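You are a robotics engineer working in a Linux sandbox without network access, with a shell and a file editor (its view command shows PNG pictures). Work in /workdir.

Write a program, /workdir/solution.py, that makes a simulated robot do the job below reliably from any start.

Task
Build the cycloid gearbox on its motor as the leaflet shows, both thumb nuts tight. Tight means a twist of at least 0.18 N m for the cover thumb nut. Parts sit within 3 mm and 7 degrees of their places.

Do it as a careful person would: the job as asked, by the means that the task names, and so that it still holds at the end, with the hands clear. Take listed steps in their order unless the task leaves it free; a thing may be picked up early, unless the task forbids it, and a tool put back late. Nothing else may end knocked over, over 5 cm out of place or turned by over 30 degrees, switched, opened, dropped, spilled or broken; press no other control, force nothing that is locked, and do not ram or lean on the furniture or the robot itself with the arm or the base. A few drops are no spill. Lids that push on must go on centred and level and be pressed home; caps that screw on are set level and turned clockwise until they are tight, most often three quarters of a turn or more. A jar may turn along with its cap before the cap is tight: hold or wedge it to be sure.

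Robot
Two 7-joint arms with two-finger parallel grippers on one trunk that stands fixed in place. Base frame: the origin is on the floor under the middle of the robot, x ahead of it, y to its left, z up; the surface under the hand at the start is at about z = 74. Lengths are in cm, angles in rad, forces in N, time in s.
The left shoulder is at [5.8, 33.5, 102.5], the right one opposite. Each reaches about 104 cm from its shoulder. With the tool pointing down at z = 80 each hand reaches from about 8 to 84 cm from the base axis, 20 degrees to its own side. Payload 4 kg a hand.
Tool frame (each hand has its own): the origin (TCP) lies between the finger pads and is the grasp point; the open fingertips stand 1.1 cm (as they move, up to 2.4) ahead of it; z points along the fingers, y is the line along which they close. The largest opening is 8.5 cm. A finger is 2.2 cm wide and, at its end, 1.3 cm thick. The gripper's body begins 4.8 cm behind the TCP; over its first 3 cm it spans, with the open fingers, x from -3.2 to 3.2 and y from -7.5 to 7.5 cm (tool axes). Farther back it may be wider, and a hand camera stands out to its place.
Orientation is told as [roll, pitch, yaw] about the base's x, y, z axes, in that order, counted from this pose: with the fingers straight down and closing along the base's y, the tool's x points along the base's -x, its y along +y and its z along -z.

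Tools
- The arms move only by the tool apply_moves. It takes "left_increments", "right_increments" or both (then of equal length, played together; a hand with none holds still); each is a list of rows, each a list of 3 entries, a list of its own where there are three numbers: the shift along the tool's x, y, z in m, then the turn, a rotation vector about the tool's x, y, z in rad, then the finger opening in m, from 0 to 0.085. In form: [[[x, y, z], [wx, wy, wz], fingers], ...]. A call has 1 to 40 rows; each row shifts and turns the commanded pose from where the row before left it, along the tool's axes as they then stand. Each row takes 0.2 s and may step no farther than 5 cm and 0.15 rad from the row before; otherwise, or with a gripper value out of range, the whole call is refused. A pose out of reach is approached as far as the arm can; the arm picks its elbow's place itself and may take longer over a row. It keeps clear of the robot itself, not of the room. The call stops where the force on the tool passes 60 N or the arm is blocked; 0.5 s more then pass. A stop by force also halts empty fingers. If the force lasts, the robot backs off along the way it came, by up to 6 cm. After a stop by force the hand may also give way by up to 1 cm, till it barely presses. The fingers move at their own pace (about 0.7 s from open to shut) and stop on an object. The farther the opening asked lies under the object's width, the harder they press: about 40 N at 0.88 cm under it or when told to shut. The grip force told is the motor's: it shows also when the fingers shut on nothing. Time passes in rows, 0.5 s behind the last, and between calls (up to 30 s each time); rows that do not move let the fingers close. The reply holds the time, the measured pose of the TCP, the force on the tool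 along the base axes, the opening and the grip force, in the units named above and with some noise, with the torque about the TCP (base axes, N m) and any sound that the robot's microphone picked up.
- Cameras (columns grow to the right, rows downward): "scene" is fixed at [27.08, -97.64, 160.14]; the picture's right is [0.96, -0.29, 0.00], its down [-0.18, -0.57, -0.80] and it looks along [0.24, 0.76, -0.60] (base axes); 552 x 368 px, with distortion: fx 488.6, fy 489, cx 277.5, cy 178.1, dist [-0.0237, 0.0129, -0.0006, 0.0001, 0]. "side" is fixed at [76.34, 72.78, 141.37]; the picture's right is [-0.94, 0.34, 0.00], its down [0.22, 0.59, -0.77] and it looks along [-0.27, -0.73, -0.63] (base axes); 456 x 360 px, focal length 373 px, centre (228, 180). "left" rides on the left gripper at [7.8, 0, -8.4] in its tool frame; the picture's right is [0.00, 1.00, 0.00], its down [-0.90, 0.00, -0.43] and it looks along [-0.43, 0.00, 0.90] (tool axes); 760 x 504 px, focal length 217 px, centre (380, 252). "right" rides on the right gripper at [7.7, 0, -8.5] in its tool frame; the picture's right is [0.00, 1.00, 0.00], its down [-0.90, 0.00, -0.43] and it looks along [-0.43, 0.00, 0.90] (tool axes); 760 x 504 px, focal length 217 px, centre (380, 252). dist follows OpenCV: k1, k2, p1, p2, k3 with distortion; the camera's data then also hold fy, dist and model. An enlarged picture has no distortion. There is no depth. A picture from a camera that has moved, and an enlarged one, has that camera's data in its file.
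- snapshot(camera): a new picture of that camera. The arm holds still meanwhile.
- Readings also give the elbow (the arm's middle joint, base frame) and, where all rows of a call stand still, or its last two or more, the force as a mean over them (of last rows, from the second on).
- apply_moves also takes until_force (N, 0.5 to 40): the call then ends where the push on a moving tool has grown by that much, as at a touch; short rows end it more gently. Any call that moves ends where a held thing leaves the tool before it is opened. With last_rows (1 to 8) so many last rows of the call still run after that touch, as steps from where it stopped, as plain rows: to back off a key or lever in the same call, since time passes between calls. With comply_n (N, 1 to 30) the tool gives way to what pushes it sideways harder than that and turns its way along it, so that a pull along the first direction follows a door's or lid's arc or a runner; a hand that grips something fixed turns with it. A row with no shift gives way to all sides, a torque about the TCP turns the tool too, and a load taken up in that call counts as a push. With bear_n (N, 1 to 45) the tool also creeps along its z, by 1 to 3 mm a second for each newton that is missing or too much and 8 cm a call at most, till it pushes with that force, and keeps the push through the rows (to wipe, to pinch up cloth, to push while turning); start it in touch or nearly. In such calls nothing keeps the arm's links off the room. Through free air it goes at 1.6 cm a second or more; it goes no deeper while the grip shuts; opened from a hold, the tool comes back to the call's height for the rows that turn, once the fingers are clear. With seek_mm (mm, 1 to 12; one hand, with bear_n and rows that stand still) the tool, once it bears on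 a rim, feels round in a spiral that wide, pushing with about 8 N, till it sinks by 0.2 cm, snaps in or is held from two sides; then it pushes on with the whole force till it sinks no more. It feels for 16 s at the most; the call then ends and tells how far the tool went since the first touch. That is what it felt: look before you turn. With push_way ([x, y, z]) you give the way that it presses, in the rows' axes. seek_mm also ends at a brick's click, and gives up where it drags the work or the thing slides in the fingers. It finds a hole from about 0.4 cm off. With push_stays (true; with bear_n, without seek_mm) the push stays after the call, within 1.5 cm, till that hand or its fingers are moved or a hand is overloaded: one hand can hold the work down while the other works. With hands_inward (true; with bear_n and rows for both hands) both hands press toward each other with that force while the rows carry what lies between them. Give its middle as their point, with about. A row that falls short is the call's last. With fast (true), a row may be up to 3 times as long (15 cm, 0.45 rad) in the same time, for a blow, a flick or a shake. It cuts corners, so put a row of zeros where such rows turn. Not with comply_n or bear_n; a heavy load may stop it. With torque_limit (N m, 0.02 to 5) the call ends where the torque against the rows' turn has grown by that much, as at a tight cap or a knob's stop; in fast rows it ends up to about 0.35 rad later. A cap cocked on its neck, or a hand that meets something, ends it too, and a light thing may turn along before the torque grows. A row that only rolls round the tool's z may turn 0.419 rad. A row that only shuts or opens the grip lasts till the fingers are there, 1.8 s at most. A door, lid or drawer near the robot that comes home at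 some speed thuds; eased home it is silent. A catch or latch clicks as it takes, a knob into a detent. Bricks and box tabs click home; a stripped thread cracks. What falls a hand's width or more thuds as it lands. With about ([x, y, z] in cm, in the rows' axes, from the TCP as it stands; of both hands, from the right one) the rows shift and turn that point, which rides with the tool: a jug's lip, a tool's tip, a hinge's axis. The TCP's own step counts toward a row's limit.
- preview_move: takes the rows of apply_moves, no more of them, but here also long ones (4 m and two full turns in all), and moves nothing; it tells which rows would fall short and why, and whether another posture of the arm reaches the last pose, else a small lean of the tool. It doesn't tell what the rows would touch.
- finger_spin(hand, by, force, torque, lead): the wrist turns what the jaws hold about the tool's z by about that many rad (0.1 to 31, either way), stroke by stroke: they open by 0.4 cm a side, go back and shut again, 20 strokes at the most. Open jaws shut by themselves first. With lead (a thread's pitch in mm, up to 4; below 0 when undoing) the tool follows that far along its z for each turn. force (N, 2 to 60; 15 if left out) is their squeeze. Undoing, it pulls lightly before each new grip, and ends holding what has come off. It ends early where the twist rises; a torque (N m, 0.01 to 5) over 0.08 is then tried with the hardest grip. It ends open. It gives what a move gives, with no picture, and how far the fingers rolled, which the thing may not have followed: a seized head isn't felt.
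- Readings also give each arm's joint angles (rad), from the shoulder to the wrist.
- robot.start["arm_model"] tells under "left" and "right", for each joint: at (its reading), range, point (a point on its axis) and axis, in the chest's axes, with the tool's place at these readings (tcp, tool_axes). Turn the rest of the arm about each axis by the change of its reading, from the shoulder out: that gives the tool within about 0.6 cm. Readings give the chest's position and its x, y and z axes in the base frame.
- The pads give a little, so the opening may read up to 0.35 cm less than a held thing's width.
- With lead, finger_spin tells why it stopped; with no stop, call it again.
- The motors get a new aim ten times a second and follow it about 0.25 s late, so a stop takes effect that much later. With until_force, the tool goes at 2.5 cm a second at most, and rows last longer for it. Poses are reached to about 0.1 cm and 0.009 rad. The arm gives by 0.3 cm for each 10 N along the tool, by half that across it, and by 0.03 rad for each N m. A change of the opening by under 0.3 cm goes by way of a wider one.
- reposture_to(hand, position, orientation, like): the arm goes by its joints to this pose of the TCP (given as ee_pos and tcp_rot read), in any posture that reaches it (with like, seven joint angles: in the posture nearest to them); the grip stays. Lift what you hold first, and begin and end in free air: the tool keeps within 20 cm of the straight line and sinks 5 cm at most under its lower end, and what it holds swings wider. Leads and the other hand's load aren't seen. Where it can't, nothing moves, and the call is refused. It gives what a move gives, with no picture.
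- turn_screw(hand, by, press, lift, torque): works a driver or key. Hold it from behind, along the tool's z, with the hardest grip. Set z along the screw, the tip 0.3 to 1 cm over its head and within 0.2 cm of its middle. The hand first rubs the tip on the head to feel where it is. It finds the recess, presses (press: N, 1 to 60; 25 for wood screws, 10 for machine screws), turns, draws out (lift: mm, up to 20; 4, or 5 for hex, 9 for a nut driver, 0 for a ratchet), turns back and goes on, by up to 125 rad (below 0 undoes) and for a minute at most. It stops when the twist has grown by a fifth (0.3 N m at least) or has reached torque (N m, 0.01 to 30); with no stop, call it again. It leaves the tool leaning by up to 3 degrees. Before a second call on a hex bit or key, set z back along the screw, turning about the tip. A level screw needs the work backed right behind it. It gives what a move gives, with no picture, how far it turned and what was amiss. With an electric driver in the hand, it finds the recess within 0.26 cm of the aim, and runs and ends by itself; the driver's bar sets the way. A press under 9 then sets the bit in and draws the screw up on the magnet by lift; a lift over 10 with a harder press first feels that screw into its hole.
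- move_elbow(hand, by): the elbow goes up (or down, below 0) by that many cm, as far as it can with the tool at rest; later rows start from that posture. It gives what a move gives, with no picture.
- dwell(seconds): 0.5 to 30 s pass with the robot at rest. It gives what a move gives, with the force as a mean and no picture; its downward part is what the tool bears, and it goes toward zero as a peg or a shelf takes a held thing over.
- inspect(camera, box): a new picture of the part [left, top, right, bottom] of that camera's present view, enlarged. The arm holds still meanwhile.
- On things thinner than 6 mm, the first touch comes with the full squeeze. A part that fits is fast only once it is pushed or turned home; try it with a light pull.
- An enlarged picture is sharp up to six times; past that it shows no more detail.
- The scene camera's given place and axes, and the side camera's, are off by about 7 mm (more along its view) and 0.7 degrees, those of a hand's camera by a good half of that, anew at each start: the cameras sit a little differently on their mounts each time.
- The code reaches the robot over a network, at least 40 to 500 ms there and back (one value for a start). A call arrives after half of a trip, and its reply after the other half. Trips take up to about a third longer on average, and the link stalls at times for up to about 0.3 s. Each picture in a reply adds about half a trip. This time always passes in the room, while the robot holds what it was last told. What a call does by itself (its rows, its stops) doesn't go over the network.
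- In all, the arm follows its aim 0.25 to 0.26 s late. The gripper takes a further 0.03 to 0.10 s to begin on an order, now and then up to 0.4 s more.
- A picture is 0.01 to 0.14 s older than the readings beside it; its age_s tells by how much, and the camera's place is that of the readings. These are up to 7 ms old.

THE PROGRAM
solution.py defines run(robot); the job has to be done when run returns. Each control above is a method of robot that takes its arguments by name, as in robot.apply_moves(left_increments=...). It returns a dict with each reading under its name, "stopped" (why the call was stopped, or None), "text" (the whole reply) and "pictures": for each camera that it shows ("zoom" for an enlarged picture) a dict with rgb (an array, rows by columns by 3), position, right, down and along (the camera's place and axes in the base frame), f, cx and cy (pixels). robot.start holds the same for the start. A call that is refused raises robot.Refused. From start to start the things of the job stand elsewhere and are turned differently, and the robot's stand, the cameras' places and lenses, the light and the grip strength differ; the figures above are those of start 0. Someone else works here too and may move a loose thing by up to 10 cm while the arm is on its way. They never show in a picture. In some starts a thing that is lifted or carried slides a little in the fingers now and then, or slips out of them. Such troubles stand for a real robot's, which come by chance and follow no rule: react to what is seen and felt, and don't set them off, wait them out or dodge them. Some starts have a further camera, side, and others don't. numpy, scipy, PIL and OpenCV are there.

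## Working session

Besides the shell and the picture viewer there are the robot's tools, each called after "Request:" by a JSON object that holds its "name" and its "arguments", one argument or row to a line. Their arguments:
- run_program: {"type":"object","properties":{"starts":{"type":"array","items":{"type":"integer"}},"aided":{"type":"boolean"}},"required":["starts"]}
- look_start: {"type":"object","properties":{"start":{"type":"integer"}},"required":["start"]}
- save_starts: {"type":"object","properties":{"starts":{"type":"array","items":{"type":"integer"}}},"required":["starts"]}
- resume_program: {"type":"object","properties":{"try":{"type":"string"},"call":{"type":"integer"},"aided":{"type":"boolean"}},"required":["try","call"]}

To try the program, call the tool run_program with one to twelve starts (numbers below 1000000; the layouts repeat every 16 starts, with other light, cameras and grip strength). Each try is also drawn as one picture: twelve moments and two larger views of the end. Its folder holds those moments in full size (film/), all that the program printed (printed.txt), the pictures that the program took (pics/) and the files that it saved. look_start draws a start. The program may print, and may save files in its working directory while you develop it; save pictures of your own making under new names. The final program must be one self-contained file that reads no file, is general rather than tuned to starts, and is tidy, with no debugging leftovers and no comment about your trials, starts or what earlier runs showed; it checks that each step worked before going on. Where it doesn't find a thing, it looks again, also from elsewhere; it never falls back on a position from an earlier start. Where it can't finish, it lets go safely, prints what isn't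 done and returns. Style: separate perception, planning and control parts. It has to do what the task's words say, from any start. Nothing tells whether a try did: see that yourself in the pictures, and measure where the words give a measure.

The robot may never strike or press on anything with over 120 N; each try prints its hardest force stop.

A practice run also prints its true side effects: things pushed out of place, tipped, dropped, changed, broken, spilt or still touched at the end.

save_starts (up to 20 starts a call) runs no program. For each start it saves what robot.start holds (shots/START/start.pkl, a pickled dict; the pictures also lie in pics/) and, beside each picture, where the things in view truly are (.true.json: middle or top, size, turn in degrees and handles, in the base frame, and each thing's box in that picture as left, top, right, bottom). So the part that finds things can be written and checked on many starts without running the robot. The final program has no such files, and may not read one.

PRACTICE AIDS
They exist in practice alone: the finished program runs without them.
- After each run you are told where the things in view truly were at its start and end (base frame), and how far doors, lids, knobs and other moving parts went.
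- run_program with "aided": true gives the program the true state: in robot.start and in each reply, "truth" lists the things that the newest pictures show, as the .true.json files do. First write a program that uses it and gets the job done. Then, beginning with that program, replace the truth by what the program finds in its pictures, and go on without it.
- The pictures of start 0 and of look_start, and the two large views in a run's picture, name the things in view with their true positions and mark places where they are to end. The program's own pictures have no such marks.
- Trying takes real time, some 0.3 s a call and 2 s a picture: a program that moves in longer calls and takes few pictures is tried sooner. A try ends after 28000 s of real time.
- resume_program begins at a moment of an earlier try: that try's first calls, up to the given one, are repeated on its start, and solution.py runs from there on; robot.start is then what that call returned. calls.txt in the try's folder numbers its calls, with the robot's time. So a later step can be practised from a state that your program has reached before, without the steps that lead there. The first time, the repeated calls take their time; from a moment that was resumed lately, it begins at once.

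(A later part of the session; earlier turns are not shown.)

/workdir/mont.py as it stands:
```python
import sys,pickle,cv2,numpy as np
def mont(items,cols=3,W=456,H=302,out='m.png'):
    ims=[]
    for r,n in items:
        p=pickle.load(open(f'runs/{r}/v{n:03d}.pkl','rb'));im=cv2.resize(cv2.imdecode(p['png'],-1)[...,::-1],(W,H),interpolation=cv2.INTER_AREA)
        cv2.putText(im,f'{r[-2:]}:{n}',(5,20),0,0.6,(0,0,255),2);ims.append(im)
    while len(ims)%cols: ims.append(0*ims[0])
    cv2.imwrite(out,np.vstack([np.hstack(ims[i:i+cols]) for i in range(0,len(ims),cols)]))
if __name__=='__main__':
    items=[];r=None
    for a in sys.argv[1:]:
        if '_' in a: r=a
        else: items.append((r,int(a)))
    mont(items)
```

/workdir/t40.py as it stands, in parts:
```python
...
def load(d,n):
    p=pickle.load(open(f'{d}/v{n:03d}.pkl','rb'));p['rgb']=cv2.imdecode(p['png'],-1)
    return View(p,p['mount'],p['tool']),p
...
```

Request:
{"name": "run_program", "arguments": {
  "starts": [72,73,74,75,76,77,78,79,80,81,82,87]
}}

```text
start 72: the program ran to its end; ended at 1197 s after 423 calls; force stops 0; side effects: none; picture: runs/040_start72/film.png
truly, at the start (base frame, cm): yellow cam middle [71.4, -18.4, 74.6], turned -104.0 degrees; orange lobed disc middle [69.3, -9.3, 74.5], turned -42.0 degrees; green cam middle [46.5, -5.8, 74.6], turned 23.0 degrees; blue lobed disc middle [54.6, -4.4, 74.5], turned 56.0 degrees; ring roller middle [48.8, -26.5, 76.9], turned -105.0 degrees; ring roller middle [47.7, -30.5, 76.9], turned -105.0 degrees; ring roller middle [46.6, -34.6, 76.9], turned -105.0 degrees; ring roller middle [45.6, -38.7, 76.9], turned -105.0 degrees; ring roller middle [53.6, -27.8, 76.9], turned -105.0 degrees; ring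 roller middle [52.6, -31.8, 76.9], turned -105.0 degrees; ring roller middle [51.5, -35.9, 76.9], turned -105.0 degrees; ring roller middle [50.4, -39.9, 76.9], turned -105.0 degrees; output flange middle [62.0, 19.7, 76.9], turned 160.0 degrees; ball bearing middle [69.5, 1.4, 74.5], turned -1.0 degrees; gearbox cover middle [69.6, -39.9, 74.9], turned -132.0 degrees; cover thumb nut middle [46.8, 7.0, 74.7], turned 127.0 degrees
truly, at the end (base frame, cm): yellow cam middle [58.4, -16.2, 80.8], turned -91.0 degrees; orange lobed disc middle [58.4, -16.2, 80.9], turned 14.0 degrees; green cam middle [58.4, -15.8, 82.1], turned -95.0 degrees; blue lobed disc middle [58.5, -15.7, 82.1], turned 64.0 degrees; ring roller middle [60.7, -13.6, 81.5], turned -68.0 degrees; ring roller middle [58.4, -12.7, 81.5], turned 165.0 degrees; ring roller middle [56.1, -13.7, 81.5], turned -113.0 degrees; ring roller middle [55.1, -16.0, 81.5], turned -37.0 degrees; ring roller middle [61.7, -16.0, 81.5], turned -121.0 degrees; ring roller middle [60.8, -18.3, 81.5], turned -112.0 degrees; ring roller middle [58.4, -19.3, 81.5], turned -90.0 degrees; ring roller middle [56.1, -18.4, 81.5], turned -97.0 degrees; output flange middle [58.4, -16.0, 83.6], turned 117.0 degrees; ball bearing middle [58.4, -16.0, 83.9], turned -12.0 degrees; gearbox cover middle [58.4, -16.1, 84.8], turned -90.0 degrees; cover thumb nut middle [58.4, -22.4, 85.4], turned 46.0 degrees
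The gearbox is built and both thumb nuts are tight.

start 73: the program ran to its end; ended at 1337 s after 469 calls; force stops 0; side effects: none; picture: runs/040_start73/film.png
truly, at the start (base frame, cm): yellow cam middle [71.6, -17.1, 74.6], turned -112.0 degrees; orange lobed disc middle [60.5, 13.7, 74.5], turned 94.0 degrees; green cam middle [80.4, -20.8, 74.6], turned -149.0 degrees; blue lobed disc middle [54.4, 0.8, 74.5], turned 40.0 degrees; ring roller middle [58.3, -26.0, 76.9], turned -77.0 degrees; ring roller middle [59.3, -30.1, 76.9], turned -77.0 degrees; ring roller middle [60.2, -34.1, 76.9], turned -77.0 degrees; ring roller middle [61.2, -38.2, 76.9], turned -77.0 degrees; ring roller middle [63.2, -24.8, 76.9], turned -77.0 degrees; ring roller middle [64.1, -28.9, 76.9], turned -77.0 degrees; ring roller middle [65.1, -33.0, 76.9], turned -77.0 degrees; ring roller middle [66.0, -37.1, 76.9], turned -77.0 degrees; output flange middle [71.1, -2.3, 76.9], turned 139.0 degrees; ball bearing middle [83.3, 19.6, 74.5], turned 81.0 degrees; gearbox cover middle [82.2, -35.1, 74.9], turned -96.0 degrees; cover thumb nut middle [83.8, -10.5, 74.7], turned -172.0 degrees
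truly, at the end (base frame, cm): yellow cam middle [63.4, -11.2, 80.8], turned -91.0 degrees; orange lobed disc middle [63.4, -11.3, 80.9], turned 64.0 degrees; green cam middle [63.4, -10.8, 82.1], turned -87.0 degrees; blue lobed disc middle [63.3, -10.7, 82.1], turned 114.0 degrees; ring roller middle [65.7, -8.7, 81.5], turned -71.0 degrees; ring roller middle [63.4, -7.7, 81.5], turned -85.0 degrees; ring roller middle [61.1, -8.7, 81.5], turned -2.0 degrees; ring roller middle [60.1, -11.0, 81.5], turned -2.0 degrees; ring roller middle [66.7, -11.0, 81.5], turned -115.0 degrees; ring roller middle [65.8, -13.4, 81.5], turned -2.0 degrees; ring roller middle [63.4, -14.3, 81.5], turned 13.0 degrees; ring roller middle [61.1, -13.4, 81.5], turned -70.0 degrees; output flange middle [63.4, -11.0, 83.6], turned 116.0 degrees; ball bearing middle [63.4, -11.1, 83.9], turned 66.0 degrees; gearbox cover middle [63.4, -11.1, 84.8], turned -90.0 degrees; cover thumb nut middle [63.4, -17.4, 85.4], turned 156.0 degrees
The gearbox is built and both thumb nuts are tight.

start 74: the program ran to its end; ended at 1404 s after 472 calls; force stops 0; side effects: none; picture: runs/040_start74/film.png
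truly, at the start (base frame, cm): yellow cam middle [61.4, 4.4, 74.6], turned 55.0 degrees; orange lobed disc middle [53.3, 25.5, 74.5], turned -165.0 degrees; green cam middle [75.0, -2.7, 74.6], turned -154.0 degrees; blue lobed disc middle [52.2, 7.7, 74.5], turned -9.0 degrees; ring roller middle [54.2, -26.5, 76.9], turned -103.0 degrees; ring roller middle [53.2, -30.6, 76.9], turned -103.0 degrees; ring roller middle [52.3, -34.7, 76.9], turned -103.0 degrees; ring roller middle [51.4, -38.8, 76.9], turned -103.0 degrees; ring roller middle [59.0, -27.6, 76.9], turned -103.0 degrees; ring roller middle [58.1, -31.7, 76.9], turned -103.0 degrees; ring roller middle [57.2, -35.8, 76.9], turned -103.0 degrees; ring roller middle [56.3, -39.9, 76.9], turned -103.0 degrees; output flange middle [48.4, -6.4, 76.9], turned 14.0 degrees; ball bearing middle [69.8, 14.6, 74.5], turned 39.0 degrees; gearbox cover middle [71.4, -24.8, 74.9], turned 92.0 degrees; cover thumb nut middle [62.0, 36.3, 74.7], turned 4.0 degrees
truly, at the end (base frame, cm): yellow cam middle [58.4, -6.2, 80.8], turned -89.0 degrees; orange lobed disc middle [58.6, -6.2, 80.9], turned 168.0 degrees; green cam middle [58.4, -5.8, 82.1], turned -91.0 degrees; blue lobed disc middle [58.5, -5.9, 82.1], turned -38.0 degrees; ring roller middle [60.7, -3.6, 81.5], turned -120.0 degrees; ring roller middle [58.4, -2.7, 81.5], turned 150.0 degrees; ring roller middle [56.1, -3.6, 81.5], turned -103.0 degrees; ring roller middle [55.1, -6.0, 81.5], turned -64.0 degrees; ring roller middle [61.7, -6.0, 81.5], turned -65.0 degrees; ring roller middle [60.8, -8.4, 81.5], turned -110.0 degrees; ring roller middle [58.4, -9.3, 81.5], turned -120.0 degrees; ring roller middle [56.0, -8.4, 81.5], turned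 -60.0 degrees; output flange middle [58.4, -6.0, 83.6], turned 66.0 degrees; ball bearing middle [58.4, -6.0, 83.9], turned 16.0 degrees; gearbox cover middle [58.3, -6.0, 84.8], turned 90.0 degrees; cover thumb nut middle [58.4, 0.4, 85.4], turned -82.0 degrees
The gearbox is built and both thumb nuts are tight.

start 75: the program ran to its end; ended at 1222 s after 408 calls; force stops 0; side effects: none; picture: runs/040_start75/film.png
truly, at the start (base frame, cm): yellow cam middle [46.7, 13.4, 74.6], turned 124.0 degrees; orange lobed disc middle [53.7, 14.9, 74.5], turned -179.0 degrees; green cam middle [45.3, -11.8, 74.6], turned -168.0 degrees; blue lobed disc middle [58.9, 29.6, 74.5], turned -157.0 degrees; ring roller middle [54.1, -22.2, 76.9], turned -111.0 degrees; ring roller middle [52.6, -26.1, 76.9], turned -111.0 degrees; ring roller middle [51.1, -30.0, 76.9], turned -111.0 degrees; ring roller middle [49.6, -33.9, 76.9], turned -111.0 degrees; ring roller middle [58.8, -24.0, 76.9], turned -111.0 degrees; ring roller middle [57.3, -27.9, 76.9], turned -111.0 degrees; ring roller middle [55.8, -31.8, 76.9], turned -111.0 degrees; ring roller middle [54.2, -35.7, 76.9], turned -111.0 degrees; output flange middle [67.7, 10.3, 76.9], turned -62.0 degrees; ball bearing middle [68.3, -5.1, 74.5], turned -25.0 degrees; gearbox cover middle [71.2, -32.6, 74.9], turned 122.0 degrees; cover thumb nut middle [76.8, 2.3, 74.7], turned 79.0 degrees
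truly, at the end (base frame, cm): yellow cam middle [58.4, -6.2, 80.8], turned -88.0 degrees; orange lobed disc middle [58.6, -6.2, 80.9], turned 166.0 degrees; green cam middle [58.4, -5.8, 82.1], turned -90.0 degrees; blue lobed disc middle [58.3, -5.8, 82.1], turned 167.0 degrees; ring roller middle [60.7, -3.6, 81.5], turned -104.0 degrees; ring roller middle [58.4, -2.7, 81.5], turned 166.0 degrees; ring roller middle [56.1, -3.6, 81.5], turned -104.0 degrees; ring roller middle [55.1, -6.0, 81.5], turned -82.0 degrees; ring roller middle [61.7, -6.0, 81.5], turned -59.0 degrees; ring roller middle [60.7, -8.3, 81.5], turned -104.0 degrees; ring roller middle [58.4, -9.3, 81.5], turned -89.0 degrees; ring roller middle [56.1, -8.3, 81.5], turned -149.0 degrees; output flange middle [58.4, -6.0, 83.6], turned -142.0 degrees; ball bearing middle [58.4, -6.0, 83.9], turned 4.0 degrees; gearbox cover middle [58.4, -6.0, 84.8], turned 90.0 degrees; cover thumb nut middle [58.4, -12.4, 85.4], turned -28.0 degrees
The gearbox is built and both thumb nuts are tight.

start 76: the program ran to its end; ended at 1601 s after 543 calls; force stops 0; side effects: none; picture: runs/040_start76/film.png
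truly, at the start (base frame, cm): yellow cam middle [64.4, -4.5, 74.6], turned -44.0 degrees; orange lobed disc middle [52.9, -18.1, 74.5], turned -127.0 degrees; green cam middle [56.6, -0.1, 74.6], turned -33.0 degrees; blue lobed disc middle [64.9, 19.2, 74.5], turned -121.0 degrees; ring roller middle [56.9, -29.4, 76.9], turned -96.0 degrees; ring roller middle [56.5, -33.5, 76.9], turned -96.0 degrees; ring roller middle [56.0, -37.7, 76.9], turned -96.0 degrees; ring roller middle [55.6, -41.9, 76.9], turned -96.0 degrees; ring roller middle [61.9, -29.9, 76.9], turned -96.0 degrees; ring roller middle [61.4, -34.0, 76.9], turned -96.0 degrees; ring roller middle [61.0, -38.2, 76.9], turned -96.0 degrees; ring roller middle [60.6, -42.4, 76.9], turned -96.0 degrees; output flange middle [73.6, 16.5, 76.9], turned -108.0 degrees; ball bearing middle [68.8, 2.6, 74.5], turned 88.0 degrees; gearbox cover middle [74.6, -35.1, 74.9], turned -157.0 degrees; cover thumb nut middle [63.1, 30.5, 74.7], turned 92.0 degrees
truly, at the end (base frame, cm): yellow cam middle [63.4, -16.2, 80.8], turned -89.0 degrees; orange lobed disc middle [63.4, -16.3, 80.9], turned 117.0 degrees; green cam middle [63.4, -15.8, 82.1], turned -92.0 degrees; blue lobed disc middle [63.3, -15.9, 82.1], turned -142.0 degrees; ring roller middle [65.7, -13.7, 81.5], turned -66.0 degrees; ring roller middle [63.4, -12.7, 81.5], turned 167.0 degrees; ring roller middle [61.1, -13.7, 81.5], turned -119.0 degrees; ring roller middle [60.1, -16.0, 81.5], turned -13.0 degrees; ring roller middle [66.7, -16.0, 81.5], turned -118.0 degrees; ring roller middle [65.8, -18.4, 81.5], turned -111.0 degrees; ring roller middle [63.4, -19.3, 81.5], turned -88.0 degrees; ring roller middle [61.1, -18.4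, 81.5], turned -73.0 degrees; output flange middle [63.4, -16.0, 83.6], turned -142.0 degrees; ball bearing middle [63.4, -16.0, 83.9], turned 92.0 degrees; gearbox cover middle [63.4, -16.0, 84.8], turned -90.0 degrees; cover thumb nut middle [63.4, -9.6, 85.4], turned -1.0 degrees
The gearbox is built and both thumb nuts are tight.

start 77: the program ran to its end; ended at 1210 s after 431 calls; force stops 0; side effects: none; picture: runs/040_start77/film.png
truly, at the start (base frame, cm): yellow cam middle [53.6, -0.6, 74.6], turned 165.0 degrees; orange lobed disc middle [62.1, 33.3, 74.5], turned -56.0 degrees; green cam middle [75.6, 46.8, 74.6], turned -24.0 degrees; blue lobed disc middle [67.8, 48.0, 74.5], turned 103.0 degrees; ring roller middle [58.1, -16.9, 76.9], turned -93.0 degrees; ring roller middle [57.9, -21.1, 76.9], turned -93.0 degrees; ring roller middle [57.7, -25.3, 76.9], turned -93.0 degrees; ring roller middle [57.5, -29.5, 76.9], turned -93.0 degrees; ring roller middle [63.1, -17.2, 76.9], turned -93.0 degrees; ring roller middle [62.9, -21.4, 76.9], turned -93.0 degrees; ring roller middle [62.7, -25.6, 76.9], turned -93.0 degrees; ring roller middle [62.5, -29.8, 76.9], turned -93.0 degrees; output flange middle [54.0, 45.1, 76.9], turned 110.0 degrees; ball bearing middle [55.4, 15.6, 74.5], turned 93.0 degrees; gearbox cover middle [74.0, -1.3, 74.9], turned 82.0 degrees; cover thumb nut middle [79.1, 18.6, 74.7], turned -29.0 degrees
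truly, at the end (base frame, cm): yellow cam middle [63.4, 3.8, 80.8], turned -90.0 degrees; orange lobed disc middle [63.4, 3.9, 80.9], turned -90.0 degrees; green cam middle [63.4, 4.2, 82.1], turned -92.0 degrees; blue lobed disc middle [63.5, 4.2, 82.1], turned 65.0 degrees; ring roller middle [66.7, 4.0, 81.5], turned -79.0 degrees; ring roller middle [65.8, 1.7, 81.5], turned -48.0 degrees; ring roller middle [61.0, 6.3, 81.5], turned -100.0 degrees; ring roller middle [60.1, 4.0, 81.5], turned -70.0 degrees; ring roller middle [65.8, 6.3, 81.5], turned -167.0 degrees; ring roller middle [63.4, 7.3, 81.5], turned -145.0 degrees; ring roller middle [63.4, 0.7, 81.5], turned -92.0 degrees; ring roller middle [61.0, 1.7, 81.5], turned -145.0 degrees; output flange middle [63.4, 4.0, 83.6], turned 13.0 degrees; ball bearing middle [63.5, 4.0, 83.9], turned 129.0 degrees; gearbox cover middle [63.5, 4.0, 84.8], turned 90.0 degrees; cover thumb nut middle [63.4, 10.4, 85.4], turned -79.0 degrees
The gearbox is built and both thumb nuts are tight.

start 78: the program ran to its end; ended at 2414 s after 986 calls; force stops 0; side effects: none; picture: runs/040_start78/film.png
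truly, at the start (base frame, cm): yellow cam middle [72.1, 18.3, 74.6], turned -180.0 degrees; orange lobed disc middle [75.1, -6.1, 74.5], turned 131.0 degrees; green cam middle [47.3, -17.6, 74.6], turned -138.0 degrees; blue lobed disc middle [47.1, 3.0, 74.5], turned 118.0 degrees; ring roller middle [53.9, -34.2, 76.9], turned -92.0 degrees; ring roller middle [53.7, -38.4, 76.9], turned -92.0 degrees; ring roller middle [53.6, -42.6, 76.9], turned -92.0 degrees; ring roller middle [53.4, -46.8, 76.9], turned -92.0 degrees; ring roller middle [58.9, -34.5, 76.9], turned -92.0 degrees; ring roller middle [58.7, -38.6, 76.9], turned -92.0 degrees; ring roller middle [58.6, -42.8, 76.9], turned -92.0 degrees; ring roller middle [58.4, -47.0, 76.9], turned -92.0 degrees; output flange middle [61.1, 17.4, 76.9], turned -35.0 degrees; ball bearing middle [62.7, 2.6, 74.5], turned -121.0 degrees; gearbox cover middle [73.1, -31.2, 74.9], turned 74.0 degrees; cover thumb nut middle [48.7, -4.8, 74.7], turned 0.0 degrees
truly, at the end (base frame, cm): yellow cam middle [58.4, -16.2, 80.8], turned -91.0 degrees; orange lobed disc middle [58.6, -16.2, 80.9], turned 167.0 degrees; green cam middle [58.4, -15.8, 82.1], turned -92.0 degrees; blue lobed disc middle [58.4, -15.8, 82.1], turned 116.0 degrees; ring roller middle [60.8, -13.7, 81.5], turned -84.0 degrees; ring roller middle [58.4, -12.7, 81.5], turned 148.0 degrees; ring roller middle [56.1, -13.6, 81.5], turned -130.0 degrees; ring roller middle [56.1, -18.4, 81.5], turned -95.0 degrees; ring roller middle [61.7, -16.0, 81.5], turned -10.0 degrees; ring roller middle [60.7, -18.4, 81.5], turned -11.0 degrees; ring roller middle [58.4, -19.3, 81.5], turned 5.0 degrees; ring roller middle [55.1, -16.0, 81.5],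 turned -18.0 degrees; output flange middle [58.4, -16.0, 83.6], turned -89.0 degrees; ball bearing middle [94.2, 51.0, 75.8], turned 68.0 degrees; gearbox cover middle [73.1, -31.2, 74.9], turned 74.0 degrees; cover thumb nut middle [48.7, -4.8, 74.7], turned 0.0 degrees
Stopped: the bearing could not be fitted: the bearing cannot be taken as it lies. Not done: bearing, cover, thumb nut, thumb nut.

start 79: the program ran to its end; ended at 1293 s after 437 calls; force stops 0; side effects: none; picture: runs/040_start79/film.png
truly, at the start (base frame, cm): yellow cam middle [66.9, 27.0, 74.6], turned -92.0 degrees; orange lobed disc middle [75.4, 30.7, 74.5], turned 54.0 degrees; green cam middle [80.6, 20.2, 74.6], turned -73.0 degrees; blue lobed disc middle [53.4, 13.5, 74.5], turned -7.0 degrees; ring roller middle [58.1, -18.3, 76.9], turned -113.0 degrees; ring roller middle [56.4, -22.1, 76.9], turned -113.0 degrees; ring roller middle [54.8, -26.0, 76.9], turned -113.0 degrees; ring roller middle [53.1, -29.9, 76.9], turned -113.0 degrees; ring roller middle [62.7, -20.2, 76.9], turned -113.0 degrees; ring roller middle [61.0, -24.1, 76.9], turned -113.0 degrees; ring roller middle [59.4, -28.0, 76.9], turned -113.0 degrees; ring roller middle [57.7, -31.8, 76.9], turned -113.0 degrees; output flange middle [66.0, 47.3, 76.9], turned -63.0 degrees; ball bearing middle [73.6, 8.6, 74.5], turned -45.0 degrees; gearbox cover middle [75.4, -15.8, 74.9], turned -70.0 degrees; cover thumb nut middle [76.1, -2.2, 74.7], turned 82.0 degrees
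truly, at the end (base frame, cm): yellow cam middle [63.4, -1.2, 80.8], turned -92.0 degrees; orange lobed disc middle [63.3, -1.3, 80.9], turned 13.0 degrees; green cam middle [63.4, -0.8, 82.1], turned -87.0 degrees; blue lobed disc middle [63.5, -0.9, 82.1], turned -39.0 degrees; ring roller middle [65.7, 1.3, 81.5], turned -84.0 degrees; ring roller middle [63.4, 2.3, 81.5], turned -15.0 degrees; ring roller middle [61.1, 1.3, 81.5], turned -89.0 degrees; ring roller middle [60.1, -1.0, 81.5], turned -90.0 degrees; ring roller middle [66.7, -1.0, 81.5], turned -61.0 degrees; ring roller middle [65.8, -3.4, 81.5], turned -106.0 degrees; ring roller middle [63.4, -4.3, 81.5], turned -91.0 degrees; ring roller middle [61.0, -3.3, 81.5], turned -158.0 degrees; output flange middle [63.4, -1.0, 83.6], turned -38.0 degrees; ball bearing middle [63.4, -1.1, 83.9], turned -66.0 degrees; gearbox cover middle [63.4, -1.1, 84.8], turned -90.0 degrees; cover thumb nut middle [63.4, -7.4, 85.4], turned 21.0 degrees
The gearbox is built and both thumb nuts are tight.

start 80: the program ran to its end; ended at 1294 s after 452 calls; force stops 0; side effects: none; picture: runs/040_start80/film.png
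truly, at the start (base frame, cm): yellow cam middle [71.2, -3.4, 74.6], turned -17.0 degrees; orange lobed disc middle [55.8, 7.6, 74.5], turned -151.0 degrees; green cam middle [44.6, -10.2, 74.6], turned -2.0 degrees; blue lobed disc middle [49.3, 23.2, 74.5], turned -172.0 degrees; ring roller middle [46.0, -24.9, 76.9], turned -71.0 degrees; ring roller middle [47.3, -28.9, 76.9], turned -71.0 degrees; ring roller middle [48.6, -32.9, 76.9], turned -71.0 degrees; ring roller middle [50.0, -36.9, 76.9], turned -71.0 degrees; ring roller middle [50.7, -23.3, 76.9], turned -71.0 degrees; ring roller middle [52.0, -27.3, 76.9], turned -71.0 degrees; ring roller middle [53.4, -31.3, 76.9], turned -71.0 degrees; ring roller middle [54.7, -35.3, 76.9], turned -71.0 degrees; output flange middle [59.8, 38.6, 76.9], turned 89.0 degrees; ball bearing middle [64.2, -19.1, 74.5], turned -109.0 degrees; gearbox cover middle [76.2, -24.8, 74.9], turned 56.0 degrees; cover thumb nut middle [55.9, 21.9, 74.7], turned 172.0 degrees
truly, at the end (base frame, cm): yellow cam middle [58.4, -6.2, 80.8], turned -91.0 degrees; orange lobed disc middle [58.4, -6.1, 80.9], turned -141.0 degrees; green cam middle [58.4, -5.8, 82.1], turned -92.0 degrees; blue lobed disc middle [58.3, -5.8, 82.1], turned 168.0 degrees; ring roller middle [58.4, -2.7, 81.5], turned -19.0 degrees; ring roller middle [56.0, -3.7, 81.5], turned -4.0 degrees; ring roller middle [58.4, -9.3, 81.5], turned 4.0 degrees; ring roller middle [56.0, -8.3, 81.5], turned -116.0 degrees; ring roller middle [60.7, -3.7, 81.5], turned -102.0 degrees; ring roller middle [61.7, -6.0, 81.5], turned 33.0 degrees; ring roller middle [60.8, -8.3, 81.5], turned -19.0 degrees; ring roller middle [55.1, -6.0, 81.5], turned -41.0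 degrees; output flange middle [58.4, -6.0, 83.6], turned 12.0 degrees; ball bearing middle [58.4, -6.0, 83.9], turned -133.0 degrees; gearbox cover middle [58.4, -5.9, 84.8], turned 90.0 degrees; cover thumb nut middle [58.4, -12.4, 85.4], turned 117.0 degrees
The gearbox is built and both thumb nuts are tight.

start 81: the program ran to its end; ended at 1591 s after 554 calls; force stops 0; side effects: none; picture: runs/040_start81/film.png
truly, at the start (base frame, cm): yellow cam middle [51.0, -11.7, 74.6], turned 139.0 degrees; orange lobed disc middle [71.5, 15.8, 74.5], turned 155.0 degrees; green cam middle [77.4, -2.2, 74.6], turned -152.0 degrees; blue lobed disc middle [60.5, 15.9, 74.5], turned 8.0 degrees; ring roller middle [53.1, -30.5, 76.9], turned -89.0 degrees; ring roller middle [53.2, -34.7, 76.9], turned -89.0 degrees; ring roller middle [53.3, -38.9, 76.9], turned -89.0 degrees; ring roller middle [53.4, -43.1, 76.9], turned -89.0 degrees; ring roller middle [58.1, -30.4, 76.9], turned -89.0 degrees; ring roller middle [58.2, -34.6, 76.9], turned -89.0 degrees; ring roller middle [58.3, -38.8, 76.9], turned -89.0 degrees; ring roller middle [58.4, -43.0, 76.9], turned -89.0 degrees; output flange middle [73.2, 32.6, 76.9], turned 92.0 degrees; ball bearing middle [59.9, 4.3, 74.5], turned -154.0 degrees; gearbox cover middle [73.3, -35.3, 74.9], turned -128.0 degrees; cover thumb nut middle [83.4, 0.2, 74.7], turned -132.0 degrees
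truly, at the end (base frame, cm): yellow cam middle [63.4, -11.2, 80.8], turned -88.0 degrees; orange lobed disc middle [63.3, -11.2, 80.9], turned 13.0 degrees; green cam middle [63.4, -10.8, 82.1], turned -88.0 degrees; blue lobed disc middle [63.5, -10.8, 82.1], turned 12.0 degrees; ring roller middle [65.7, -8.6, 81.5], turned -58.0 degrees; ring roller middle [63.4, -7.7, 81.5], turned 174.0 degrees; ring roller middle [61.0, -8.6, 81.5], turned -7.0 degrees; ring roller middle [60.1, -11.0, 81.5], turned -6.0 degrees; ring roller middle [66.7, -11.0, 81.5], turned -104.0 degrees; ring roller middle [65.7, -13.3, 81.5], turned -103.0 degrees; ring roller middle [63.4, -14.3, 81.5], turned -89.0 degrees; ring roller middle [61.1, -13.4, 81.5], turned -81.0 degrees; output flange middle [63.4, -11.0, 83.6], turned 64.0 degrees; ball bearing middle [63.4, -11.0, 83.9], turned 156.0 degrees; gearbox cover middle [63.4, -10.9, 84.8], turned -90.0 degrees; cover thumb nut middle [63.4, -17.4, 85.4], turned 145.0 degrees
The gearbox is built and both thumb nuts are tight.

start 82: the program ran to its end; ended at 1140 s after 391 calls; force stops 0; side effects: none; picture: runs/040_start82/film.png
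truly, at the start (base frame, cm): yellow cam middle [80.4, 38.9, 74.6], turned 68.0 degrees; orange lobed disc middle [70.3, 34.2, 74.5], turned 24.0 degrees; green cam middle [50.8, 25.4, 74.6], turned -2.0 degrees; blue lobed disc middle [54.8, 15.2, 74.5], turned -73.0 degrees; ring roller middle [63.3, -17.8, 76.9], turned -87.0 degrees; ring roller middle [63.5, -22.0, 76.9], turned -87.0 degrees; ring roller middle [63.7, -26.2, 76.9], turned -87.0 degrees; ring roller middle [63.9, -30.4, 76.9], turned -87.0 degrees; ring roller middle [68.3, -17.6, 76.9], turned -87.0 degrees; ring roller middle [68.5, -21.8, 76.9], turned -87.0 degrees; ring roller middle [68.7, -26.0, 76.9], turned -87.0 degrees; ring roller middle [68.9, -30.2, 76.9], turned -87.0 degrees; output flange middle [54.5, 45.1, 76.9], turned -119.0 degrees; ball bearing middle [66.1, 20.2, 74.5], turned 101.0 degrees; gearbox cover middle [74.8, 0.6, 74.9], turned -85.0 degrees; cover thumb nut middle [52.1, 5.3, 74.7], turned 165.0 degrees
truly, at the end (base frame, cm): yellow cam middle [63.4, -1.2, 80.8], turned -90.0 degrees; orange lobed disc middle [63.3, -1.1, 80.9], turned -39.0 degrees; green cam middle [63.4, -0.8, 82.1], turned -89.0 degrees; blue lobed disc middle [63.4, -0.9, 82.1], turned -91.0 degrees; ring roller middle [66.7, -1.0, 81.5], turned -49.0 degrees; ring roller middle [63.4, 2.3, 81.5], turned -12.0 degrees; ring roller middle [61.1, 1.4, 81.5], turned -94.0 degrees; ring roller middle [60.1, -1.0, 81.5], turned -58.0 degrees; ring roller middle [65.7, 1.4, 81.5], turned -102.0 degrees; ring roller middle [65.7, -3.3, 81.5], turned -102.0 degrees; ring roller middle [63.4, -4.3, 81.5], turned -80.0 degrees; ring roller middle [61.0, -3.3, 81.5], turned -132.0 degrees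; output flange middle [63.4, -1.0, 83.6], turned 115.0 degrees; ball bearing middle [63.4, -1.0, 83.9], turned 116.0 degrees; gearbox cover middle [63.3, -1.0, 84.8], turned -90.0 degrees; cover thumb nut middle [63.4, -7.4, 85.4], turned 103.0 degrees
The gearbox is built and both thumb nuts are tight.

start 87: the program ran to its end; ended at 1478 s after 540 calls; force stops 0; side effects: none; picture: runs/040_start87/film.png
truly, at the start (base frame, cm): yellow cam middle [57.9, 24.3, 74.6], turned 51.0 degrees; orange lobed disc middle [74.2, 23.8, 74.5], turned -164.0 degrees; green cam middle [66.1, -28.2, 74.6], turned 117.0 degrees; blue lobed disc middle [87.5, 10.4, 74.5], turned 170.0 degrees; ring roller middle [58.5, -39.3, 76.9], turned -63.0 degrees; ring roller middle [60.4, -43.0, 76.9], turned -63.0 degrees; ring roller middle [62.3, -46.8, 76.9], turned -63.0 degrees; ring roller middle [64.2, -50.5, 76.9], turned -63.0 degrees; ring roller middle [63.0, -37.0, 76.9], turned -63.0 degrees; ring roller middle [64.9, -40.8, 76.9], turned -63.0 degrees; ring roller middle [66.8, -44.5, 76.9], turned -63.0 degrees; ring roller middle [68.6, -48.3, 76.9], turned -63.0 degrees; output flange middle [54.7, -21.0, 76.9], turned -92.0 degrees; ball bearing middle [64.6, 14.8, 74.5], turned -2.0 degrees; gearbox cover middle [83.1, -6.6, 74.9], turned 118.0 degrees; cover thumb nut middle [66.3, 4.0, 74.7], turned -86.0 degrees
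truly, at the end (base frame, cm): yellow cam middle [68.4, -16.2, 80.8], turned -92.0 degrees; orange lobed disc middle [68.5, -16.2, 80.9], turned 168.0 degrees; green cam middle [68.4, -15.8, 82.1], turned -93.0 degrees; blue lobed disc middle [68.3, -15.8, 82.1], turned 164.0 degrees; ring roller middle [70.7, -18.4, 81.5], turned -12.0 degrees; ring roller middle [68.4, -12.7, 81.5], turned -112.0 degrees; ring roller middle [66.0, -13.7, 81.5], turned -18.0 degrees; ring roller middle [65.1, -16.0, 81.5], turned 20.0 degrees; ring roller middle [71.7, -16.0, 81.5], turned -18.0 degrees; ring roller middle [70.7, -13.7, 81.5], turned -78.0 degrees; ring roller middle [68.4, -19.3, 81.5], turned 4.0 degrees; ring roller middle [66.1, -18.4, 81.5], turned -48.0 degrees; output flange middle [68.4, -16.0, 83.6], turned -38.0 degrees; ball bearing middle [68.4, -15.9, 83.9], turned -6.0 degrees; gearbox cover middle [68.4, -16.0, 84.8], turned 90.0 degrees; cover thumb nut middle [68.4, -22.4, 85.4], turned -151.0 degrees
The gearbox is built and both thumb nuts are tight.
```

```bash
cd /workdir; grep "TROUBLE\|GAVE" runs/040*/log.txt | cut -c15-130; sed -n '/== step 13/,$p' runs/040_start78/log.txt | grep -v "moved\|^right\|^left\|^chest" | cut -c1-200 | head -60
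```

```text
73/log.txt:[52] TROUBLE the yellow cam is not where it was [ 71.21 -17.42  80.89] 3.42
74/log.txt:[261] TROUBLE the roller has slipped out of the fingers [ 51.18 -38.86  84.68] 0.0
74/log.txt:[280] TROUBLE the roller has slid in the fingers [55.08 -6.04 90.41] 1.01
74/log.txt:[336] TROUBLE the roller does not go in [56.16 -8.43 86.34] 0.98
76/log.txt:[408] TROUBLE the flange is not where it was [59.96  6.11 83.85] 2.84
78/log.txt:[90] TROUBLE the yellow cam does not go in [ 58.44 -16.35  85.75] 2.15
78/log.txt:[372] TROUBLE the bearing has slipped out of the fingers [ 58.41 -16.01  90.49] 2.22
78/log.txt:[437] TROUBLE the bearing did not come between the fingers [ 80.35 -30.83  76.47] 2.14
78/log.txt:[456] TROUBLE the bearing could not be reached: the fingers met something [ 82.28 -31.29  78.98] 4.74
78/log.txt:[563] TROUBLE the bearing did not come between the fingers [ 80.98 -31.78  76.46] 2.22
78/log.txt:[665] TROUBLE the bearing cannot be taken as it lies [ 55.1  -18.27  89.47] 8.51
78/log.txt:[768] TROUBLE the bearing cannot be taken as it lies [ 55.11 -18.31  89.4 ] 8.55
78/log.txt:[882] TROUBLE the bearing cannot be taken as it lies [ 53.03 -53.61  89.52] 8.54
78/log.txt:[985] GAVE UP the bearing could not be fitted: the bearing cannot be taken as it lies
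80/log.txt:[120] TROUBLE the green cam has slipped out of the fingers [54.74 -7.07 86.96] 0.82
81/log.txt:[94] TROUBLE the orange disc has slipped out of the fingers [ 63.68 -10.95  90.25] 4.34
81/log.txt:[210] TROUBLE the blue disc does not go in [ 63.55 -10.63  84.5 ] 5.7
81/log.txt:[225] TROUBLE the blue disc has slid in the fingers [ 63.35 -11.02  86.18] 5.67
87/log.txt:[168] TROUBLE the blue disc has slid in the fingers [ 68.04 -15.93  86.22] 5.67
87/log.txt:[239] TROUBLE the roller has slid in the fingers [ 70.59 -18.43  90.3 ] 0.97
87/log.txt:[241] TROUBLE the roller has slipped out of the fingers [ 70.53 -29.86  82.11] 0.0
87/log.txt:[386] TROUBLE the flange does not go in [ 68.3  -15.86  88.76] 1.66
[364] == step 13 1157
[364] plan right None [63.156  3.679 76.572] -2.44 [ 0. -0.  0.] None
[366] examine 76 bearing 0.87 [62.809  2.668 73.963] 0.0
[366] plan right None [62.809  2.668 76.535] -2.44 [ 0. -0.  0.] None
[370] grip 3.44 42.2 [ 0.2  0.2 -0.4] [-0.059 -0.028  0.055]
[372] STOP stopped in row 11 (right hand): the held thing left the tool; the commanded pose is now the measured one 2.22 [ 58.41 -16.01  90.49]
[372] TROUBLE the bearing has slipped out of the fingers [ 58.41 -16.01  90.49] 2.22
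[376] wide 77 bearing [] true []
[382] locate [78, 79, 80] bearing at [60.6 -6.7 76.3] 0.29 (array([59.35, -9.4 , 77.51]), 90) true []
[388] locate [81, 82, 83] bearing at [64.  -9.9 76.5] 0.42 (array([ 60.37, -13.36,  77.13]), 75) true []
[394] locate [84, 85, 86] bearing at [ 58.5 -11.4  82.7] 0.52 (array([ 59.78, -13.19,  81.91]), 90) true []
[400] locate [87, 88, 89] bearing at [53.  -9.9 76.5] 0.32 (array([ 56.24, -12.18,  77.51]), 90) true []
[406] locate [90, 91, 92] bearing at [ 58.5 -15.9  82.7] 0.44 (array([ 61.51, -14.73,  81.91]), 90) true []
[412] locate [93, 94, 95] bearing at [ 64.  -15.9  76.5] 0.42 (array([ 61.37, -17.57,  77.51]), 90) true []
[414] wide 96 bearing [] true []
[416] wide 97 bearing [array([ 85.1, -31.3,  76.3])] true []
[422] locate [98, 99, 100] bearing at [ 85.1 -31.3  76.3] 0.44 (array([ 81.94, -31.71,  75.56]), 77) true []
[424] wide 101 bearing [] true []
[426] wide 102 bearing [array([ 84.8, -29.3,  76.3])] true []
[432] locate [103, 104, 105] bearing at [ 84.8 -29.3  76.3] 0.58 (array([ 82.12, -30.86,  75.48]), 81) true []
[432] plan right (3.5, False) [ 80.341 -30.777  76.393] 3.1 [-0.036 -0.799  0.   ] (array([ 70.474, -19.596]), np.float64(0.2))
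[437] grip 2.14 0.1 [-1.  -0.6  3.1] [ 0.009 -0.053  0.077]
[437] TROUBLE the bearing did not come between the fingers [ 80.35 -30.83  76.47] 2.14
[441] wide 106 bearing [array([ 85. , -29.6,  76.3])] true []
[447] locate [107, 108, 109] bearing at [ 85.  -29.6  76.3] 0.45 (array([ 82.28, -30.63,  75.88]), 76) true []
[453] locate [110, 111, 112] bearing at [ 82.6 -30.9  76.3] 0.60 (array([ 82.56, -31.44,  74.97]), 78) true []
[453] plan right (3.5, False) [ 82.271 -31.432  76.415] 3.11 [-0.006 -0.2    0.   ] (array([ 70.854, -44.646]), np.float64(1.57))
[456] TROUBLE the bearing could not be reached: the fingers met something [ 82.28 -31.29  78.98] 4.74
[460] wide 113 bearing [array([ 85.4, -29.6,  76.3])] true []
[466] locate [114, 115, 116] bearing at [ 85.4 -29.6  76.3] 0.44 (array([ 82.55, -32.07,  76.76]), 81) true []
[472] locate [117, 118, 119] bearing at [ 83.1 -31.5  76.3] 0.55 (array([ 82.75, -31.72,  75.3 ]), 84) true []
[474] wide 120 bearing [array([ 85.5, -29.4,  76.3])] true []
[476] wide 121 bearing [] true []
[478] wide 122 bearing [array([ 85.8, -31.5,  76.3])] true []
[480] wide 123 bearing [] true []
[483] wide 124 bearing [] true []
[485] wide 125 bearing [] true []
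[492] locate [126, 127, 128] bearing at [ 64.  -21.9  76.5] 0.30 (array([ 60.39, -18.42,  77.51]), 90) true []
[498] locate [129, 130, 131] bearing at [ 64.  -15.9  76.5] 0.45 (array([ 61.56, -16.5 ,  78.27]), 90) true []
[504] locate [132, 133, 134] bearing at [ 57.3 -33.9  76.5] 0.00 None true []
[510] locate [135, 136, 137] bearing at [ 58.5 -20.4  82.7] 0.53 (array([ 61.64, -17.5 ,  80.43]), 81) true []
[516] locate [138, 139, 140] bearing at [ 57.1 -39.9  76.5] 0.00 None true []
[522] locate [141, 142, 143] bearing at [64.  -9.9 76.5] 0.37 (array([ 60.28, -13.58,  78.79]), 84) true []
[528] locate [144, 145, 146] bearing at [ 58.5 -15.9  82.7] 0.49 (array([ 61.71, -16.45,  81.24]), 93) true []
[534] locate [147, 148, 149] bearing at [ 56.8 -45.9  76.5] 0.00 None true []
[540] locate [150, 151, 152] bearing at [ 53.  -21.9  76.5] 0.35 (array([ 55.8 , -18.47,  76.51]), 90) true []
[546] locate [153, 154, 155] bearing at [ 58.5 -11.4  82.7] 0.48 (array([ 60.19, -13.97,  82.08]), 75) true []
[552] locate [156, 157, 158] bearing at [ 53.  -15.9  76.5] 0.32 (array([ 56.13, -17.41,  76.51]), 90) true []
[558] locate [159, 160, 161] bearing at [53.  -9.9 76.5] 0.32 (array([ 56.17, -12.25,  77.51]), 90) true []
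[558] plan right (3.5, False) [ 80.991 -31.675  76.355] 3.12 [-0.019 -0.8    0.   ] (array([ 71.974, -45.096]), np.float64(0.2))
[563] grip 2.22 0.2 [-0.8 -0.9  4.6] [-0.011 -0.105  0.105]
[563] TROUBLE the bearing did not come between the fingers [ 80.98 -31.78  76.46] 2.22
[567] wide 162 bearing [array([ 85.8, -29.7,  76.3])] true []
[573] locate [163, 164, 165] bearing at [ 85.8 -29.7  76.3] 0.46 (array([ 85.83, -27.37,  78.41]), 72) true []
[579] locate [166, 167, 168] bearing at [ 83.2 -31.7  76.3] 0.54 (array([ 83.21, -32.25,  74.89]), 83) true []
[581] wide 169 bearing [array([ 85.9, -29.6,  76.3])] true []
[583] wide 170 bearing [] true []
[585] wide 171 bearing [array([ 86.1, -31.6,  76.3])] true []
[587] wide 172 bearing [] true []
[590] wide 173 bearing [] true []
```

```bash
cd /workdir && python3 mont.py 040_start78 6 102 103 104 122 124 125 3 2 && python3 - <<'EOF'
import pickle
for n in (77,97,102,125):
    w=pickle.load(open(f'runs/040_start78/wide{n:03d}.pkl','rb'));print(n,[(k,f[:3,3].round(1).tolist()) for k,f in w['loose']])
EOF
```

```text
77 [('cover', [73.2, -31.2, 74.0]), ('thumb nut', [47.3, 15.9, 74.0]), ('thumb nut', [48.8, -4.9, 74.0])]
97 [('cover', [73.2, -31.3, 74.0]), ('thumb nut', [47.3, 16.0, 74.0]), ('thumb nut', [48.8, -4.8, 74.0])]
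102 [('cover', [73.1, -31.2, 74.0]), ('thumb nut', [47.3, 16.0, 74.0]), ('thumb nut', [48.8, -4.9, 74.0])]
125 [('cover', [73.2, -31.3, 74.0]), ('thumb nut', [47.4, 16.0, 73.9]), ('thumb nut', [48.8, -4.8, 74.0])]
```

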